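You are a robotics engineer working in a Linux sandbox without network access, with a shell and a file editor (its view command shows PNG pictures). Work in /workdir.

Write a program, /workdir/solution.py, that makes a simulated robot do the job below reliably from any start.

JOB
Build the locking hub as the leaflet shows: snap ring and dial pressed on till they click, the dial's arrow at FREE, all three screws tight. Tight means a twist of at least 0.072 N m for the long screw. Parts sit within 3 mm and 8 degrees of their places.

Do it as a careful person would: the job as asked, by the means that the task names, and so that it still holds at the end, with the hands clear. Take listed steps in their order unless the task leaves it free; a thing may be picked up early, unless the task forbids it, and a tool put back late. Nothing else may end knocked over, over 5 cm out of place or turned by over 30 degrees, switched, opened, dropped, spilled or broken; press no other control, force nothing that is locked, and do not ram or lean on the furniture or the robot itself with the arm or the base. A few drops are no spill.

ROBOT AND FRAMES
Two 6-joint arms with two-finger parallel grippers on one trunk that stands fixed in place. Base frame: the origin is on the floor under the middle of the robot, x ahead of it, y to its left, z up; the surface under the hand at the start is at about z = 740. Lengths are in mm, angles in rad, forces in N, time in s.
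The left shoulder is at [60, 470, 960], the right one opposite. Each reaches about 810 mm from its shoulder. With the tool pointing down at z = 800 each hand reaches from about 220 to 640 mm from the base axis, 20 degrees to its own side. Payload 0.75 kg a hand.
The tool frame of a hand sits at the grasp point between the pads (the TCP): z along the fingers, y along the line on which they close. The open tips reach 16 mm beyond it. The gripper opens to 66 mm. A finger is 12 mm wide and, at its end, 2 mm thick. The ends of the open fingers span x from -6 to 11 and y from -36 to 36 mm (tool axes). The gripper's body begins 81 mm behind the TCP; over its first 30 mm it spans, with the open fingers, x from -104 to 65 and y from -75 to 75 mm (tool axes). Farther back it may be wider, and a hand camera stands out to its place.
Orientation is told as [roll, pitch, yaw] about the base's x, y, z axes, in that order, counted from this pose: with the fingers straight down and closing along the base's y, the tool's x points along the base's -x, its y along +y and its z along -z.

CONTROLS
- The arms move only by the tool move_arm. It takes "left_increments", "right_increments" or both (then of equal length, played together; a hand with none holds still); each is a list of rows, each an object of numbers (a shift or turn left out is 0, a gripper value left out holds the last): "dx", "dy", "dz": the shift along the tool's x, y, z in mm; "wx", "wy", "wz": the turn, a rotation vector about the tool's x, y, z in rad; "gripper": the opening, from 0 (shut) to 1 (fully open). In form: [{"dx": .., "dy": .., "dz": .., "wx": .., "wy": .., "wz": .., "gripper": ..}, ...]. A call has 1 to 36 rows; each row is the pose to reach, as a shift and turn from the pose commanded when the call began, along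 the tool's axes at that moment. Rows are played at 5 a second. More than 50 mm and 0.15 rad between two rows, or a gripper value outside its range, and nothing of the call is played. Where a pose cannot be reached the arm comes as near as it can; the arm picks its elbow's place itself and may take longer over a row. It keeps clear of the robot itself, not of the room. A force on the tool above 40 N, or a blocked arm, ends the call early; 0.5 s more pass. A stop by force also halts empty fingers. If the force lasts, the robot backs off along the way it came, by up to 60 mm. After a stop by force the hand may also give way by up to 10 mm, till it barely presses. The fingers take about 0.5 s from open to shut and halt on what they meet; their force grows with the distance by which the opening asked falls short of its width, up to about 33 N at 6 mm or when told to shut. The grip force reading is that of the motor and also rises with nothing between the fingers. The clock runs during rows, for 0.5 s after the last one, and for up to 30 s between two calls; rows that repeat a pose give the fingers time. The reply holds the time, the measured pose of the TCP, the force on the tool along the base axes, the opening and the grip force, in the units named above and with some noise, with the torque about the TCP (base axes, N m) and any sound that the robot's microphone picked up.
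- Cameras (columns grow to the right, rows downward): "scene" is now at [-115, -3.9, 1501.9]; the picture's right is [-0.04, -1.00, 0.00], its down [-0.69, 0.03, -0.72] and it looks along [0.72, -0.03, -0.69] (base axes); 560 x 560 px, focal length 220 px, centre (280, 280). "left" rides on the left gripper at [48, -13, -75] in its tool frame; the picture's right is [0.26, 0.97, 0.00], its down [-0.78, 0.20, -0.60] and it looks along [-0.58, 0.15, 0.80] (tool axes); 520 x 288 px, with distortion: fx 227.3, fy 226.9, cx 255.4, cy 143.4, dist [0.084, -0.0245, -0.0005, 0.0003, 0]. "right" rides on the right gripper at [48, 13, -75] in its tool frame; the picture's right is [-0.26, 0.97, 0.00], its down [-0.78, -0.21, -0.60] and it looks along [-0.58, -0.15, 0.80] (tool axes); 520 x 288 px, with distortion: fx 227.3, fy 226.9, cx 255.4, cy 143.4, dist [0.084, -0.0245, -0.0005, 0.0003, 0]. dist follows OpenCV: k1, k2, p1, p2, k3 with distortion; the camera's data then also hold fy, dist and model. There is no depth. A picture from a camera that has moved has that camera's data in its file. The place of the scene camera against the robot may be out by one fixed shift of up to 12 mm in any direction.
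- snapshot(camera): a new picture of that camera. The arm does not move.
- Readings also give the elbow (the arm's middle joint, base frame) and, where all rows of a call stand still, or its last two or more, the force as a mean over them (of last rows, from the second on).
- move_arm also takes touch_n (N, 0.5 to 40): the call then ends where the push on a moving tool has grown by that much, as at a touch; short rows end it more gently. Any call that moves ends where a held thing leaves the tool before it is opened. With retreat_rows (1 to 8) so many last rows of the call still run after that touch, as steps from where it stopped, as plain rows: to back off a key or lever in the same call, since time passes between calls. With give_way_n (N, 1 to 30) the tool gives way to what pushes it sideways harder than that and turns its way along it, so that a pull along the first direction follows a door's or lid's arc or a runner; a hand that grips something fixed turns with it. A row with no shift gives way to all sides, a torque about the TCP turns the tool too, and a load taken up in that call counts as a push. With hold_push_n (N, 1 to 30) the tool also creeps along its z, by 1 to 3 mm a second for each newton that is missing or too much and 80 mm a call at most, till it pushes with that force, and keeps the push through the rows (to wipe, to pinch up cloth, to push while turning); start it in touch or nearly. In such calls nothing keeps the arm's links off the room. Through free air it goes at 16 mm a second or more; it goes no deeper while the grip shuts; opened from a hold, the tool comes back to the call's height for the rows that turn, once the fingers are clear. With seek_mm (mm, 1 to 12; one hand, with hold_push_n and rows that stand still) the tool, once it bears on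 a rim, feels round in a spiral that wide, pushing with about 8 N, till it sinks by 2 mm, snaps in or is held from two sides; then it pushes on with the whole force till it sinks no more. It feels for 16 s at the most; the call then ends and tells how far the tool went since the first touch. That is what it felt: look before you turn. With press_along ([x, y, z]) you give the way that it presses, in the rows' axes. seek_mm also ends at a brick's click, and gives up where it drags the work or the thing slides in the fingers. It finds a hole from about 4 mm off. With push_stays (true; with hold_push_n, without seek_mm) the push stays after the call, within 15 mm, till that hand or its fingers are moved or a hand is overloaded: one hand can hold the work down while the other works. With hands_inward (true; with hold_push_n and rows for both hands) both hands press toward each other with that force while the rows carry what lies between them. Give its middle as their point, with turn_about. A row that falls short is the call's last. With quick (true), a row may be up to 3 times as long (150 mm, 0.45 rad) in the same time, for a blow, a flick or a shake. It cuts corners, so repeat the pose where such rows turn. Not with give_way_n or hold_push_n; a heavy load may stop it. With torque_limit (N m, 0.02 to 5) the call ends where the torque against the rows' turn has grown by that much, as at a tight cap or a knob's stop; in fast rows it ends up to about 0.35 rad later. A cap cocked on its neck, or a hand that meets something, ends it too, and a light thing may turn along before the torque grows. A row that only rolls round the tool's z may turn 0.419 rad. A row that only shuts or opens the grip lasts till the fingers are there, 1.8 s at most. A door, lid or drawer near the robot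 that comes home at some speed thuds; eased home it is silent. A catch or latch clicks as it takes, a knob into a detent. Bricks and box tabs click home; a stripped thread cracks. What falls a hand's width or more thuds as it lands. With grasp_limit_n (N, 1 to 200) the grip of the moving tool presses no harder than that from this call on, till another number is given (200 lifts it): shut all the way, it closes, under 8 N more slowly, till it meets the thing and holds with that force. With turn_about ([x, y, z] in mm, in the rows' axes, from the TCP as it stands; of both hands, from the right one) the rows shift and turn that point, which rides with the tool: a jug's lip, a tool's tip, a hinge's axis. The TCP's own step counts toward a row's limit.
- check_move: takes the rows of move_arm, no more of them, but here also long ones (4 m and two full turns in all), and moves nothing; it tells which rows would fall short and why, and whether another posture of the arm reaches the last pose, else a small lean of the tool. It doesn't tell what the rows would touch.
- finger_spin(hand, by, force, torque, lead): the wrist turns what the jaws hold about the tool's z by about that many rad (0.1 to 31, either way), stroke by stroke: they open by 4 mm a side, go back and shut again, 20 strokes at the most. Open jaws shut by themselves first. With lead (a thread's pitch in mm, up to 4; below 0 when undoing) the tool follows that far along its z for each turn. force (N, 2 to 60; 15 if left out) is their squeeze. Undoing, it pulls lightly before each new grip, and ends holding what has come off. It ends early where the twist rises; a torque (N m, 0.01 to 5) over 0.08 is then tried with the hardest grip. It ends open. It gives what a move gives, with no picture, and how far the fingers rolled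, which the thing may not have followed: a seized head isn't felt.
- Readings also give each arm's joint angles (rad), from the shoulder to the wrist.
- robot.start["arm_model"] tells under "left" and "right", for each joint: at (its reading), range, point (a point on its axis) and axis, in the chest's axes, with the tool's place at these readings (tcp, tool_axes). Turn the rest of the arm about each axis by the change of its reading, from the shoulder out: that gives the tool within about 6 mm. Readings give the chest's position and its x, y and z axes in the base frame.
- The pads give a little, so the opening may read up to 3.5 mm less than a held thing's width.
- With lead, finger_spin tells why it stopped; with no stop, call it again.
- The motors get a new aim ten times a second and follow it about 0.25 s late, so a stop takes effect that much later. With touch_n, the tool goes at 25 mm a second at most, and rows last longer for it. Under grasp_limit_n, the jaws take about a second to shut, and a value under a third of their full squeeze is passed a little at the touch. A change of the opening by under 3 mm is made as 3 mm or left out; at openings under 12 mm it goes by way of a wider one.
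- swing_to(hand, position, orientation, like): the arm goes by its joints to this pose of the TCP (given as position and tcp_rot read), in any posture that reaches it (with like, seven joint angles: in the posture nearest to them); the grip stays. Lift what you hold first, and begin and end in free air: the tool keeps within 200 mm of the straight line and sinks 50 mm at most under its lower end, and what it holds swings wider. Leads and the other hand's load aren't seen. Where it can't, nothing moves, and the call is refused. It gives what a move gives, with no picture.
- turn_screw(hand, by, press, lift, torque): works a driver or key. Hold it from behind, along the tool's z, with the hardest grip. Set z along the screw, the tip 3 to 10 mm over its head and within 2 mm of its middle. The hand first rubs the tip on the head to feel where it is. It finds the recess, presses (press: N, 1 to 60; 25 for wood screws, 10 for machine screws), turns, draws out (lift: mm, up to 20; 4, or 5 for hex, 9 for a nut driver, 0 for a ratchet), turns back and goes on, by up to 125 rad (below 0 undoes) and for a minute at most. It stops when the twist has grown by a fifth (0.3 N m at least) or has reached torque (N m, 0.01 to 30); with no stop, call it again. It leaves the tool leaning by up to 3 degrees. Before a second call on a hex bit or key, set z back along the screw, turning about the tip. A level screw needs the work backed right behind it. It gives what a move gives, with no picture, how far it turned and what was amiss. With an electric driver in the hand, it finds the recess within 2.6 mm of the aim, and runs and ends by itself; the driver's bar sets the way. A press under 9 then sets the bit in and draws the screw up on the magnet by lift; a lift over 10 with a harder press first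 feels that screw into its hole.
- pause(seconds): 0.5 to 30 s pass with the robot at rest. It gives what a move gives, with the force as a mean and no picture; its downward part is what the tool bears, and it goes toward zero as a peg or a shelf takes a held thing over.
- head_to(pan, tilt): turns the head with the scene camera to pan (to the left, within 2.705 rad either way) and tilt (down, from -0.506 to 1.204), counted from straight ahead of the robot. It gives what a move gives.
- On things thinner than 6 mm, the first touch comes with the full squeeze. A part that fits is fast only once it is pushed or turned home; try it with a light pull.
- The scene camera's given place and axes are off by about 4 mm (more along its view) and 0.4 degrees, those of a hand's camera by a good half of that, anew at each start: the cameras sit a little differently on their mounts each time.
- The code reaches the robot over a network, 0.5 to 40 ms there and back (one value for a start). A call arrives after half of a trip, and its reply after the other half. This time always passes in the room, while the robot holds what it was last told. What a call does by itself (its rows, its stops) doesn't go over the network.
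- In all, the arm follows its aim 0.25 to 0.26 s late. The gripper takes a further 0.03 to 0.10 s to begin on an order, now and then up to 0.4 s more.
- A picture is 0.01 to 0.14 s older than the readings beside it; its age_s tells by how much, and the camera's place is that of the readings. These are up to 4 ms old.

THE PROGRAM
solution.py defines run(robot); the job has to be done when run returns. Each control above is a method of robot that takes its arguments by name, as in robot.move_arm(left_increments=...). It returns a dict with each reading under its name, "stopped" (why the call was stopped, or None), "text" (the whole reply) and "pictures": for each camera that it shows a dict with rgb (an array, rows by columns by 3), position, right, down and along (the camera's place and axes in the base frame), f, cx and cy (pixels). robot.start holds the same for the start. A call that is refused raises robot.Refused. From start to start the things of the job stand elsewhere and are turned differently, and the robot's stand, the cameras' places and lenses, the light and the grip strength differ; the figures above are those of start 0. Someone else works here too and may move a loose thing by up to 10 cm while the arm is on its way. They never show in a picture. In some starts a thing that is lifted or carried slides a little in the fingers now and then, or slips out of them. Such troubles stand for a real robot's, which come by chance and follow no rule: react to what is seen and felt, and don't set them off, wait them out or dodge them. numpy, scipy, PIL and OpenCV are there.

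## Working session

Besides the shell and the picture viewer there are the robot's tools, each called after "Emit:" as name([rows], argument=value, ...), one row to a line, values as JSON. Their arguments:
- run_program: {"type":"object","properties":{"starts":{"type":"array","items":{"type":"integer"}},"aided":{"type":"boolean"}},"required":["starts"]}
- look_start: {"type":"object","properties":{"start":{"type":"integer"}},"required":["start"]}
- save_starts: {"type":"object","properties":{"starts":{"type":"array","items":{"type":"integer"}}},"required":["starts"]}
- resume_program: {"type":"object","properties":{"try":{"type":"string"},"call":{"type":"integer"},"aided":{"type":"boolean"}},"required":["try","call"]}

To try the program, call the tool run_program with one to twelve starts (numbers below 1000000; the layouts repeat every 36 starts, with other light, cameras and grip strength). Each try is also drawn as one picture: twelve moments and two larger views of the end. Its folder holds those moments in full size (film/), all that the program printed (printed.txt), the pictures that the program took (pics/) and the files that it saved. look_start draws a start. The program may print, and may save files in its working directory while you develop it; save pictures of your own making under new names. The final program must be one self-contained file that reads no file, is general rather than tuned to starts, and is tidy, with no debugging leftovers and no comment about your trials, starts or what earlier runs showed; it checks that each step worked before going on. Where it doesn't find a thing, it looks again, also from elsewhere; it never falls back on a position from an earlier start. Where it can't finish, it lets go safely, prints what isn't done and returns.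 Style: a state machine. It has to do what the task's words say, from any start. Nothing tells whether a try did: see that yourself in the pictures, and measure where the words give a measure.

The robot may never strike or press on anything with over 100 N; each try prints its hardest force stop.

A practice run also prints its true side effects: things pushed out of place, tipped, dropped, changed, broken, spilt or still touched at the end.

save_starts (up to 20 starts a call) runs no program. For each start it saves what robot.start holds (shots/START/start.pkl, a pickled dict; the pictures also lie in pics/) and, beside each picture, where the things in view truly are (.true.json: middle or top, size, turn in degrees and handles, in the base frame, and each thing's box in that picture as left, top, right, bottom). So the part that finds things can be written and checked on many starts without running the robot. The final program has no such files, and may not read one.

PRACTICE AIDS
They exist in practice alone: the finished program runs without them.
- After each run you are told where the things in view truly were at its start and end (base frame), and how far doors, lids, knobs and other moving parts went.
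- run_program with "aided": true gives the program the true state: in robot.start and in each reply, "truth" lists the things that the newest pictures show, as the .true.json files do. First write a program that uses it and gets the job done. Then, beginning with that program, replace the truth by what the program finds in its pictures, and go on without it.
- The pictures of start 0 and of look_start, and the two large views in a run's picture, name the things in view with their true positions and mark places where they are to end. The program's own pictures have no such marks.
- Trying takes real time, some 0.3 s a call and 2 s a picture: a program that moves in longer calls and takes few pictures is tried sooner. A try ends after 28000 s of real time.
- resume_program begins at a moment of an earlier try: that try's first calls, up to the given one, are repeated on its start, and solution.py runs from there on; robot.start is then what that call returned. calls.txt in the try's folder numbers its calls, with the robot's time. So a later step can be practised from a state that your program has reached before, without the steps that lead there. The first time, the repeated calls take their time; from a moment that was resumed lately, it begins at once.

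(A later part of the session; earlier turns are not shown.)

```bash
cd /workdir; for s in 184 189 182; do echo "#### $s"; awk '/== c0/{f=1} f{print}' runs/063_start$s/dbg.txt | grep -v "calibrated\|  hub \|push \|poke \|approach\|stroke\| expected\|fixtures\|fall short\|step pull" | cut -c1-190 | head -44; done
```

```text
#### 184
== c0 call 175 t 219 real 414
END t 219 real 414 fitted 0 tight 0 troubles 0
PLAN hub cover left worth -0.24 at [627.   4. 740.] tilt 0.01 lean 0.77 heading -22 turn 0 [606.23  65.28] False SHOVE t 219
  first pic 53 score 0.84 [ 0.7  2.   0.6 -0.2 -0.2  0. ] TRUE 623 7 z740..760 yaw 77 tilt 0
  second pic 54 score [0.85 0.84] [-0.8  0.3  0.6  0.1  0.3  0.1] [624.95   4.   741.6 ]
TOW miss [ 3.1  -1.02 -0.69] shift [-36.    62.35   0.  ]
TROUBLE Trouble no hand can take the hub cover in plan setbacks 1 t 300
TROUBLE Trouble no hand can take the hub cover in plan setbacks 2 t 316
TROUBLE Trouble no hand can take the hub cover in plan setbacks 3 t 434
TROUBLE Trouble no hand can take the hub cover in plan setbacks 4 t 457
TROUBLE Trouble no hand can take the hub cover in plan setbacks 5 t 470
TROUBLE Trouble no hand can take the hub cover in plan setbacks 6 t 485
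TROUBLE Trouble no hand can take the hub cover in plan setbacks 7 t 601
TROUBLE Trouble no hand can take the hub cover in plan setbacks 8 t 629
TROUBLE Trouble no hand can take the hub cover in plan setbacks 9 t 643
END t 643 real 1022 fitted 0 tight 0 troubles 9
#### 189
== c0 call 170 t 215 real 419
END t 215 real 419 fitted 0 tight 0 troubles 0
PLAN hub cover right worth 1.71 at [ 663. -137.  740.] tilt 0.00 lean 0.42 heading 29 turn 0 [ 579.91 -156.53] False SHOVE t 215
  first pic 53 score 0.88 [ 3.   1.4 -0.3 -0.   0.1 -0.1] TRUE 661 -126 z740..760 yaw 176 tilt 0
  second pic 54 score [0.87 0.85] [ 0.4 -0.5 -0.  -0.1 -0.   0.1] [ 659.53 -137.43  739.75]
TOW miss [ 2.38  1.39 -0.73] shift [-82.69 -30.1    0.  ]
PLAN hub cover right worth 1.07 at [ 578. -158.  740.] tilt 0.00 lean 0.10 heading 111 turn 350 [410. -70.] False  t 311
  first pic 55 score 0.86 [ 0.9  2.5  2.3 -0.1 -0.5 -2. ] TRUE 578 -150 z740..760 yaw 189 tilt 0
  second pic 56 score [0.83 0.83] [ 0.5  0.5 -1.6 -0.1  0.2 -0. ] [ 576.64 -160.73  740.8 ]
  miss (0, 0, -8.0) [-0.65 -0.1  -4.06]
  width 39.9 force 32.9
  hand pics [57] part [0.81] hub [] w 39.9 slid [ 0.4 -0.4 -0.2 -0.2  0.1  0.6]
  hand pics [58] part [0.73] hub [] w 39.9 slid [ 0.1 -0.  -0.   0.  -0.1  0.4]
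PLAN hub cover left worth 1.20 at [411. -72. 740.] tilt 0.00 lean 0.35 heading -20 turn 0 None False  t 355
  first pic 59 score 0.85 [-0.7 -6.9  0.2  0.  -0.2  1. ] TRUE 409 -70 z740..760 yaw -8 tilt 0
  second pic 60 score [0.84 0.86] [-0.3  0.7  0.5 -0.2  0.1 -0.1] [408.54 -77.5  740.73]
  miss (0, 0, -8.0) [ 0.46  0.89 -2.45]
  width 40.2 force 32.8
  hand pics [61] part [0.8] hub [] w 39.9 slid [ 1.4  0.  -0.4 -0.4 -4.2  0.3]
END t 387 real 731 fitted 0 tight 0 troubles 0
#### 182
== c0 call 169 t 212 real 383
END t 212 real 383 fitted 0 tight 0 troubles 0
PLAN dowel pin left worth 2.30 at [603. 342. 740.] tilt 0.00 lean 0.00 heading 42 turn 0 None False  t 212
  first pic 53 score 0.77 [ 1.8  0.8 -1.3  0.1 -0.  -0. ] TRUE 602 339 z740..766 yaw 218 tilt 0
  second pic 54 score [0.75 0.82] [-2.4  0.1  3.3 -0.   0.3 -0.3] [602.58 342.96 741.96]
  miss [-0.28  0.36 -0.08]
  width 6.2 force 29.1
  hand pics [55] part [0.92] hub [] w 6.2 slid [ 0.1 -0.4 -1.2 -0.5  0.3 -0. ]
== h0 call 184 t 234 real 407
  hand pics [57, 58] part [0.76 0.83] hub [0.81 0.8 ] w 6.2 slid [ 0.5  0.1  0.2  0.6 -1.1  0. ]
    off [ 1.4  2.2 11.6  1.  -1.1 -0. ] cams [ 0.2  0.   0.2  0.1  0.  -0.1] [ 0.2  0.2  0.1  0.  -0.   0. ] TRUE 472 114 z780..807 yaw 216 tilt 1
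  hand pics [59, 60] part [0.54 0.55] hub [0.84 0.8 ] w 6.2 slid [ 0.1 -0.  -0.2  0.2 -0.4 -0. ]
    off [ 1.1 -0.6 -2.8  0.1 -0.5 -0.1] cams [-0.1 -0.3 -0.1  0.1  0.  -0. ] [-0.4  0.1  0.2  0.   0.  -0. ] TRUE 472 111 z767..793 yaw 216 tilt 1
== i0 call 208 t 263 real 445
  inspect pics [61, 62] part [0.77 0.96] hub [0.82 0.82] off [-0.1  0.8  2.5  0.6  3.6 -0. ] TRUE 472 111 z761..787 yaw 215 tilt 1
== n0 call 215 t 268 real 451
  JUDGE not seated [-0.1  0.8  2.5  0.6  3.6 -0. ]
  [227] STOPPED: stopped in row 2 (left hand): the force on the tool passed its limit at 41 N (the readings are from after the stop); the commanded pose is now the mea
  inspect pics [63, 64] part [0.78 0.91] hub [0.84 0.82] off [ 0.7 -0.3 -0.4 -2.6  0.7  0. ] TRUE 472 111 z759..785 yaw 215 tilt 1
== n0 call 233 t 286 real 474
  JUDGE not seated [ 0.7 -0.3 -0.4 -2.6  0.7  0. ]
  [247] STOPPED: stopped in row 2 (left hand): the force on the tool passed its limit at 42 N (the readings are from after the stop); the commanded pose is now the mea
  inspect pics [65, 66] part [0.76 0.9 ] hub [0.83 0.81] off [ 0.7  0.2 -0.7 -2.2  0.5 -0. ] TRUE 472 111 z759..785 yaw 215 tilt 0
== n0 call 253 t 310 real 504
== c1 call 253 t 310 real 504
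PLAN dowel pin left worth 2.28 at [394.  88. 748.] tilt 0.00 lean 0.20 heading -180 turn 70 None False  t 310
  first pic 67 score 0.50 [ 2.7 11.2  0.5  0.   0.2  0. ] TRUE 393 91 z748..774 yaw 107 tilt 0
PLAN dowel pin left worth 2.36 at [396. 100. 748.] tilt 0.00 lean 0.10 heading -180 turn 120 None False  t 326
  first pic 68 score 0.72 [-0.  -1.5 -0.4 -0.  -0.2  0. ] TRUE 393 91 z748..774 yaw 107 tilt 0
  second pic 69 score [0.79 0.34] [-0.4 -2.7 -5.3  0.1  0.1 -0.1] [395.87  95.4  742.36]
  miss [-0.6  -0.85  2.25]
  width 6.2 force 28.7
  hand pics [70] part [0.67] hub [] w 6.2 slid [-5.1 -0.1 -0.5 -0.1  6.7 -0. ]
== h1 call 271 t 339 real 535
  hand pics [72, 73] part [0.73 0.67] hub [0.84 0.83] w 6.2 slid [ 0.8  0.1  4.9 -0.2 -7.1 -0. ]
    off [ 0.5 -0.9 16.7 -0.3 -7.5  0.4] cams [ 0.9 -0.5  0.6  0.1 -0.1  0. ] [-0.4  1.   0.4  0.   0.   0. ] TRUE 472 59 z787..814 yaw 227 tilt 7
  hand pics [74, 75] part [0.68 0.25] hub [0.87 0.83] w 6.2 slid [ 1.9 -0.2  1.4 -0.4 -4.7  0. ]
    off [ 0.2 -0.8 -3.4 -0.5 -4.  -0.2] cams [ 0.  -0.1 -0.7 -0.2 -0.2  0. ] [ 0.3 -0.6 -0.3 -0.   0.  -0. ] TRUE 471 59 z766..793 yaw 226 tilt 1
== i1 call 290 t 367 real 582
  inspect pics [76, 77] part [0.53 0.71] hub [0.92 0.84] off [ 0.2 -0.7  3.9 -0.7  1.2 -0. ] TRUE 471 60 z766..793 yaw 226 tilt 5
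== n1 call 297 t 373 real 589
  JUDGE not seated [ 0.2 -0.7  3.9 -0.7  1.2 -0. ]
  inspect pics [78, 79] part [0.77 0.6 ] hub [0.9  0.84] off [-0.2 -0.7  1.3  0.4  1.6 -0. ] TRUE 472 59 z759..786 yaw 227 tilt 4
== n1 call 313 t 387 real 605
```

```bash
cd /workdir; for s in 181 183 185; do echo "#### $s"; awk '/DROPPED/{f=1} f{print}' runs/063_start$s/dbg.txt | grep -v "calibrated\|  hub \|push \|poke \|approach\|stroke\| expected\|fixtures\|fall short\|step pull" | cut -c1-190 | head -40; done
```

```text
#### 181
DROPPED at [275. -55. 740.]
 sought long screw 0.56 3 (array([280., -48., 745.]), 90) TRUE 538 214 z752..816 yaw -5 tilt 0
PLAN long screw right worth -0.01 at [280. -48. 745.] tilt 1.57 lean 1.62 heading 30 turn 0 [ 264.53 -134.76] False SHOVE t 362
  first pic 92 score 0.50 [ 1.9 -1.3  2.5  0.1  0.1 -0. ] TRUE 277 -14 z736..750 yaw 82 tilt 88
  second pic 93 score [0.56 0.65] [ 1.4  0.1 -0.   1.7  0.1  0. ] [280.96 -45.64 741.33]
PLAN long screw left worth 2.52 at [ 267. -122.  745.] tilt 1.57 lean 0.77 heading -90 turn 270 None False  t 411
  first pic 94 score 0.17 [ -1.3 -18.5  18.7  -2.3   0.2  -0. ] TRUE 277 -14 z736..750 yaw 82 tilt 88
TROUBLE Trouble the long screw is not where it was in close_in setbacks 2 t 422
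 sought clutch ring 0.79 0 (array([ 392., -171.,  738.]), 0) TRUE 387 -172 z740..754 yaw 159 tilt 0
 sought long screw 0.45 2 None 
PLAN long screw left worth 2.62 at [537. 177. 752.] tilt 0.00 lean 0.28 heading -54 turn 0 None False  t 531
  first pic 131 score 0.27 [-19.    8.7   0.3   0.   -0.1  -0. ] TRUE 538 214 z752..816 yaw -5 tilt 0
TROUBLE Trouble the long screw is not where it was in close_in setbacks 3 t 571
PLAN long screw right worth 0.70 at [ 564. -137.  740.] tilt 0.00 lean 0.94 heading 9 turn 50 None False  t 578
  first pic 132 score 0.38 [13.3 -1.   1.2  0.5 -0.2 -0. ] TRUE 538 214 z752..816 yaw -5 tilt 0
TROUBLE Trouble the long screw is not where it was in close_in setbacks 4 t 586
 sought long screw 0.32 0 None 
 sought long screw 0.45 3 None 
PLAN long screw left worth 2.58 at [254. 479. 740.] tilt 0.00 lean 0.10 heading -130 turn 150 None False  t 837
  first pic 205 score 0.47 [ 9.5 14.1 -0.7 -0.   0.1  0. ] TRUE 542 254 z752..816 yaw -5 tilt 0
PLAN long screw left worth 2.42 at [264. 493. 740.] tilt 0.00 lean 0.00 heading 0 turn 310 None False  t 878
  first pic 206 score 0.41 [-4.3 -1.6  0.5 -0.2  0.7 -0. ] TRUE 542 254 z752..816 yaw -5 tilt 0
TROUBLE Trouble the long screw is not where it was in close_in setbacks 8 t 885
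PLAN long screw left worth 2.49 at [489. 203. 748.] tilt 0.01 lean 0.00 heading 20 turn 180 None False  t 891
  first pic 207 score 0.30 [  9.8 -11.2   0.9  -0.2  -0.2  -0. ] TRUE 538 214 z752..816 yaw -5 tilt 0
TROUBLE Trouble the long screw is not where it was in close_in setbacks 9 t 896
PLAN long screw left worth 2.60 at [ 362. -149.  740.] tilt 0.00 lean 0.66 heading -70 turn 120 None False  t 902
  first pic 208 score 0.31 [ 1.6 -1.9 -0.1  0.  -0.1  0. ] TRUE 538 214 z752..816 yaw -5 tilt 0
TROUBLE Trouble the long screw is not where it was in close_in setbacks 10 t 908
 sought long screw 0.72 0 (array([279., -47., 745.]), 90) TRUE 538 214 z752..816 yaw -5 tilt 0
PLAN long screw right worth -0.01 at [279. -47. 745.] tilt 1.57 lean 1.62 heading 30 turn 0 [ 264.19 -134.05] False SHOVE t 1020
  first pic 245 score 0.46 [-0.1 -2.1  0.8 -0.5 -0.1 -0. ] TRUE 277 -14 z736..750 yaw 82 tilt 88
  second pic 246 score [0.48 0.52] [ 0.6 -0.6 -0.1 -0.8  0.1  0. ] [282.18 -46.68 744.02]
PLAN long screw left worth 2.66 at [ 268. -125.  745.] tilt 1.57 lean 1.02 heading -88 turn 0 None False  t 1069
  first pic 247 score 0.09 [  0.  -11.1  16.8  -0.8  -0.   -0. ] TRUE 277 -14 z736..750 yaw 82 tilt 88
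TROUBLE Trouble the long screw is not where it was in close_in setbacks 12 t 1079
 sought long screw 0.42 2 None 
PLAN long screw left worth 2.46 at [282. 458. 740.] tilt 0.01 lean 0.00 heading -140 turn 260 None False  t 1194
  first pic 284 score 0.45 [ -3.8 -15.2  -0.2   0.1  -0.8   0. ] TRUE 542 254 z752..816 yaw -5 tilt 0
PLAN long screw left worth 2.58 at [278. 443. 740.] tilt 0.02 lean 0.10 heading -110 turn 30 None False  t 1235
#### 183
DROPPED at [335.  65. 740.]
 sought long screw 0.49 3 None 
PLAN long screw left worth 2.10 at [640. 191. 752.] tilt 0.00 lean 0.66 heading 6 turn 300 None False  t 358
  first pic 92 score 0.28 [ 11.8 -16.8   0.4  -0.    0.    0. ] TRUE 641 152 z752..816 yaw 6 tilt 0
TROUBLE Trouble the long screw is not where it was in close_in setbacks 1 t 398
PLAN long screw right worth 2.39 at [385.  57. 739.] tilt 0.00 lean 0.54 heading 50 turn 350 None False  t 404
  first pic 93 score 0.35 [-14.8  15.5   0.7  -0.1  -0.1  -0. ] TRUE 363 47 z736..750 yaw -31 tilt 88
TROUBLE Trouble the long screw is not where it was in close_in setbacks 2 t 413
 sought long screw 0.41 3 None 
PLAN long screw left worth 2.40 at [307.  -5. 740.] tilt 0.00 lean 0.66 heading 10 turn 300 None False  t 523
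  first pic 130 score 0.52 [-4.8 -1.5 -0.6 -0.  -0.  -0. ] TRUE 363 47 z736..750 yaw -31 tilt 88
  second pic 131 score [0.53 0.36] [-0.5 -0.5  0.4 -0.1 -0.   0.3] [301.36  -6.79 739.79]
  miss [-0.52  0.97 -1.4 ]
  width 0.0 force 24.3
TROUBLE Trouble the fingers missed the long screw in pick setbacks 3 t 573
PLAN long screw left worth 2.44 at [643. 191. 752.] tilt 0.00 lean 0.72 heading -54 turn 30 None False  t 579
  first pic 132 score 0.46 [ -0.7 -19.    0.6   0.    0.1   0. ] TRUE 641 152 z752..816 yaw 6 tilt 0
PLAN long screw left worth 2.12 at [645. 172. 752.] tilt 0.00 lean 0.60 heading -64 turn 30 None False  t 586
  first pic 133 score 0.50 [ -1.5 -15.9  -0.5   0.   -0.1   0. ] TRUE 641 152 z752..816 yaw 6 tilt 0
PLAN long screw left worth 1.57 at [645. 156. 752.] tilt 0.00 lean 0.60 heading -64 turn 30 None False  t 590
  first pic 134 score 0.60 [ 1.6 -4.  -1.1 -0.  -0.   0. ] TRUE 641 152 z752..816 yaw 6 tilt 0
  second pic 135 score [0.56 0.62] [-0.3  0.3  2.8  0.2 -0.2  0. ] [646.84 152.38 753.79]
  miss [ 0.06 -0.17  2.57]
  width 7.5 force 30.7
  hand pics [136] part [0.72] hub [] w 7.5 slid [ 0.9 -0.9 -0.8  0.  -0.6  0. ]
== h0 call 478 t 605 real 882
  hand pics [138, 139] part [0.79 0.77] hub [0.  0.8] w 7.2 slid [ 0.4 -1.9  0.1 -1.7 -0.2  0. ]
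    off [ 3.1 -3.7 72.6 -2.3 -0.6  0.3] cams [ 0.2 -0.   0.1 -0.   0.  -0. ] [ 0.7 -0.   0.3  0.  -0.  -0. ] TRUE 535 -15 z842..906 yaw 30 tilt 2
  hand pics [140, 141] part [0.8  0.88] hub [0.  0.8] w 7.2 slid [-0.2  0.2  0.2 -0.1 -0.   0. ]
    off [-0.1  0.9 50.8 -0.5 -0.7 -0.1] cams [ 0.5  0.2  1.  -0.  -0.   0. ] [-0.7 -0.1 -0.7 -0.   0.  -0. ] TRUE 530 -14 z819..883 yaw 29 tilt 1
END t 621 real 911 fitted 0 tight 0 troubles 3
TRUE 530 -14 z819..883 yaw 29 tilt 1
#### 185
DROPPED at [335. -55. 740.]
 sought long screw 0.49 2 None 
PLAN long screw left worth 2.19 at [629. 173. 752.] tilt 0.00 lean 0.66 heading 14 turn 280 None False  t 359
  first pic 92 score 0.29 [12.  13.7 -0.3 -0.1 -0.   0. ] TRUE 634 206 z752..816 yaw -7 tilt 0
TROUBLE Trouble the long screw is not where it was in close_in setbacks 1 t 398
TROUBLE Trouble no hand can take the long screw in plan setbacks 2 t 405
 sought long screw 0.42 4 None 
PLAN long screw right worth 2.60 at [314.  59. 740.] tilt 0.00 lean 0.60 heading 30 turn 0 None False  t 518
  first pic 129 score 0.42 [-11.   -2.1  -0.    0.1   0.    0. ] TRUE 624 127 z752..816 yaw -7 tilt 0
TROUBLE Trouble the long screw is not where it was in close_in setbacks 3 t 553
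PLAN long screw left worth -0.13 at [259. 272. 745.] tilt 1.57 lean 1.63 heading -77 turn 0 [243.8 358.7] False SHOVE t 559
  first pic 130 score 0.31 [ 1.3 -2.6 -2.8 -0.8  0.1  0. ] TRUE 624 127 z752..816 yaw -7 tilt 0
TROUBLE Trouble the long screw is not where it was in close_in setbacks 4 t 572
PLAN long screw left worth 2.53 at [630. 172. 752.] tilt 0.00 lean 0.66 heading 3 turn 310 None False  t 578
  first pic 131 score 0.35 [ 7.9 11.8  0.1 -0.1 -0.   0. ] TRUE 634 206 z752..816 yaw -7 tilt 0
TROUBLE Trouble the long screw is not where it was in close_in setbacks 5 t 582
PLAN long screw left worth 0.02 at [598. 184. 745.] tilt 1.57 lean 1.58 heading -8 turn 0 [515.1  213.71] False SHOVE t 588
  first pic 132 score 0.37 [0.3 0.8 1.1 0.  0.1 0. ] TRUE 634 206 z752..816 yaw -7 tilt 0
TROUBLE Trouble the long screw is not where it was in close_in setbacks 6 t 598
 sought long screw 0.36 1 None 
 sought dowel pin 0.87 0 (array([310., 247., 746.]), 90) TRUE 387 155 z752..778 yaw 117 tilt 0
PLAN long screw right worth 2.54 at [376. 162. 740.] tilt 0.00 lean 0.78 heading 60 turn 310 None False  t 706
  first pic 169 score 0.25 [-13.7 -17.    0.6  -0.1  -0.1   0. ] TRUE 384 -64 z736..750 yaw 11 tilt 88
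TROUBLE Trouble the long screw is not where it was in close_in setbacks 7 t 740
 sought long screw 0.32 0 None 
 sought long screw 0.22 0 None 
 sought long screw 0.46 2 None 
PLAN long screw left worth -0.03 at [611. 250. 745.] tilt 1.57 lean 1.97 heading -56 turn 0 [527.84 280.37] False SHOVE t 1127
  first pic 278 score 0.47 [ 0.  -3.3 -0.5  0.9 -0.   0. ] TRUE 634 206 z752..816 yaw -7 tilt 0
  second pic 279 score [0.4  0.41] [ 0.7 -0.4  1.8 -2.5  0.   0. ] [610.76 246.27 743.87]
TROUBLE Trouble the two views of the long screw do not agree in close_in setbacks 12 t 1171
PLAN long screw right worth 2.37 at [ 378. -605.  740.] tilt 0.00 lean 0.66 heading 110 turn 270 None False  t 1177
  first pic 280 score 0.05 [ 7.2 -4.6  0.1 -0.  -0.   0. ] TRUE 634 206 z752..816 yaw -7 tilt 0
TROUBLE Trouble the long screw is not where it was in close_in setbacks 13 t 1187
END t 1187 real 1624 fitted 0 tight 0 troubles 9
TRUE 634 206 z752..816 yaw -7 tilt 0
```

```bash
cd /workdir && wc -l src/*.py && cat tmp/x24.py && cat tmp/dev.py && cat b.sh
```

```text
   121 src/a_math.py
   114 src/b_kin.py
   249 src/c_arm.py
    84 src/d_camera.py
   295 src/d_fit.py
   163 src/e_shapes.py
   176 src/f_plan.py
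   447 src/h_work.py
   291 src/i_survey.py
   718 src/k_job.py
  2658 total
def run(robot):
    w = Job(Rec(robot))
    drive(w, w.prepare, None, most=14, limit=9000)


import pickle as _pk, time as _time, os, copy
np.set_printoptions(precision=2, suppress=True, linewidth=220)
DEG = np.array([1, 1, 1, 57.3, 57.3, 57.3])
class Rec:
    """dev wrapper: counts calls, keeps replies"""
    def __init__(s, robot, n=0):
        s._r = robot; s.n = n; s.start = robot.start; s.Refused = robot.Refused; s.truth = robot.start.get('truth') or []; s.t = 0; s.last = None
        global REC; REC = s
    def __getattr__(s, name):
        if name.startswith('_'): raise AttributeError(name)
        f = getattr(s._r, name)
        def call(**kw):
            r = f(**kw); s.n += 1; s.last = r; s.t = r.get('t', s.t)
            if r.get('truth'): s.truth = r['truth']
            if r.get('stopped'): say('  [%d] STOPPED: %s' % (s.n, r['stopped'][:150]))
            elif name != 'snapshot' and extra(r).strip() and 'every row' not in r['text']: say('  [%d] TEXT: %s' % (s.n, extra(r)[:160]))
            return r
        return call
def extra(r):
    skip = ('t:', 'left_', 'right_', 'chest', 'head pan', 'right joints', 'left joints', 'stops so far')
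    return ' | '.join(l for l in r['text'].split('\n') if not l.startswith(skip))
_out = open('dbg.txt', 'w'); _t0 = _time.time()
def say(*a):
    print(*a, file=_out); _out.flush()
PICS = []
_look = Arm.look
def look(self, *others):
    p = _look(self, *others); r = REC.last
    p.index = len(PICS); PICS.append(0)
    with open('pics.pkl', 'ab') as f:
        _pk.dump(dict(side=self.side, pic=r['pictures'][self.side], place=p.pose.copy(), tool=self.tool.copy(), q=self.q.copy(), width=self.width,
                      truth=r.get('truth'), call=REC.n, mount=self.mount.copy(), blocked=np.packbits(p.blocked)), f)
    return p
Arm.look = look
def shape_name(sh): return next((k for k, v in globals().items() if v is sh), None)
def note(fit):
    with open('fits2.pkl', 'ab') as f:
        for p in fit.poses:
            if isinstance(p, Picture):
                shown = {t for (q, t) in fit.matches if q is p}
                _pk.dump((p.index, fit.poses[p], [(shape_name(t.shape), T, t in shown) for t, T in fit.poses.items() if not isinstance(t, Picture)]), f)
def note_pose(p, shape, T):
    with open('fits2.pkl', 'ab') as f: _pk.dump((p.index, p.pose, [(shape_name(shape), T, True)]), f)
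_follow = Arm.follow
def follow(self, path, opening=None, free=True, **o):
    q0 = self.q.copy(); r = _follow(self, path, opening, free, **o)
    with open('moves.pkl', 'ab') as f:
        _pk.dump(dict(side=self.side, q0=q0, goal=path[-1], q=self.q.copy(), way=self.way.copy(), n=len(path), free=free, stop=r, force=self.force, call=REC.n,
                      err=self.tool[:3, 3] - self.true_pose(path[-1])[:3, 3], cmd=self.command.copy()), f)
    return r
Arm.follow = follow
def tpose(t):
    return pose([*t['centre'][:2], t['foot_top_z'][0]], rot_z(np.radians(t['yaw']) + np.pi / 2))
def truth_of(w, part, T):
    ts = sorted([t for t in REC.truth if t['name'] == part.name], key=lambda t: norm(np.array(t['centre'][:2]) - T[:2, 3]))[:1]
    return ' '.join('TRUE %d %d z%d..%d yaw %d tilt %d' % (*t['centre'][:2], *t['foot_top_z'], t['yaw'] + 90, t['tilt']) for t in ts)
class _P(_pk.Pickler):
    def persistent_id(s, o):
        if isinstance(o, Rec): return ('rec',)
        if isinstance(o, Shape) and shape_name(o): return ('g', shape_name(o))
        if isinstance(o, type) and globals().get(o.__name__) is o and o.__module__ == Job.__module__: return ('g', o.__name__)
class _U(_pk.Unpickler):
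    def persistent_load(s, i): return REC if i[0] == 'rec' else globals()[i[1]]
def mark_point(w, tag):
    with open('ck_%s.pkl' % tag, 'wb') as f: _P(f).dump((REC.n, w))
    say('== %s call %d t %.0f real %.0f' % (tag, REC.n, REC.t, _time.time() - _t0))
def restore(robot, path):
    Rec(robot); n, w = _U(open(path, 'rb')).load(); REC.n = n
    w.arms[0].partner, w.arms[1].partner = w.arms[::-1]
    for p, q in zip(w.parts, list_parts() if len(w.parts) == 14 else []): p.__dict__.update({k: v for k, v in q.__dict__.items() if k not in ('pose', 'mate', 'owed', 'untried', 'tight', 'pressed', 'low')})
    return w
def drive(w, state, stop=None, most=12, limit=9000):
    import traceback
    n = 0
    while state and not (stop and stop(w, state)):
        try: state = state()
        except (Trouble, REC.Refused, np.linalg.LinAlgError) as t:
            say('TROUBLE', type(t).__name__, t, 'in', state.__name__, 'setbacks', w.setbacks, 't', round(REC.t)); n += 1; w.setbacks += 1
            if not isinstance(t, Trouble): say(traceback.format_exc()[-900:])
            state = w.recover if w.setbacks < PATIENCE + 8 else None
            if n > most: print('too many troubles'); break
        except Exception:
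            say('CRASH', traceback.format_exc()[-1500:]); print('crash'); break
        if _time.time() - _t0 > limit: print('out of time'); break
    say('END t %.0f real %.0f fitted %d tight %d troubles %d' % (REC.t, _time.time() - _t0, len(w.fitted), 3 - len(w.slack_screws()), n))
    print('fitted %d troubles %d' % (len(w.fitted), n))
#!/bin/bash
# dev build: ./b.sh tmp/xN.py
cd /workdir; cat src/*.py tmp/dev.py "$@" > solution.py; python3 -m py_compile solution.py && echo built
```

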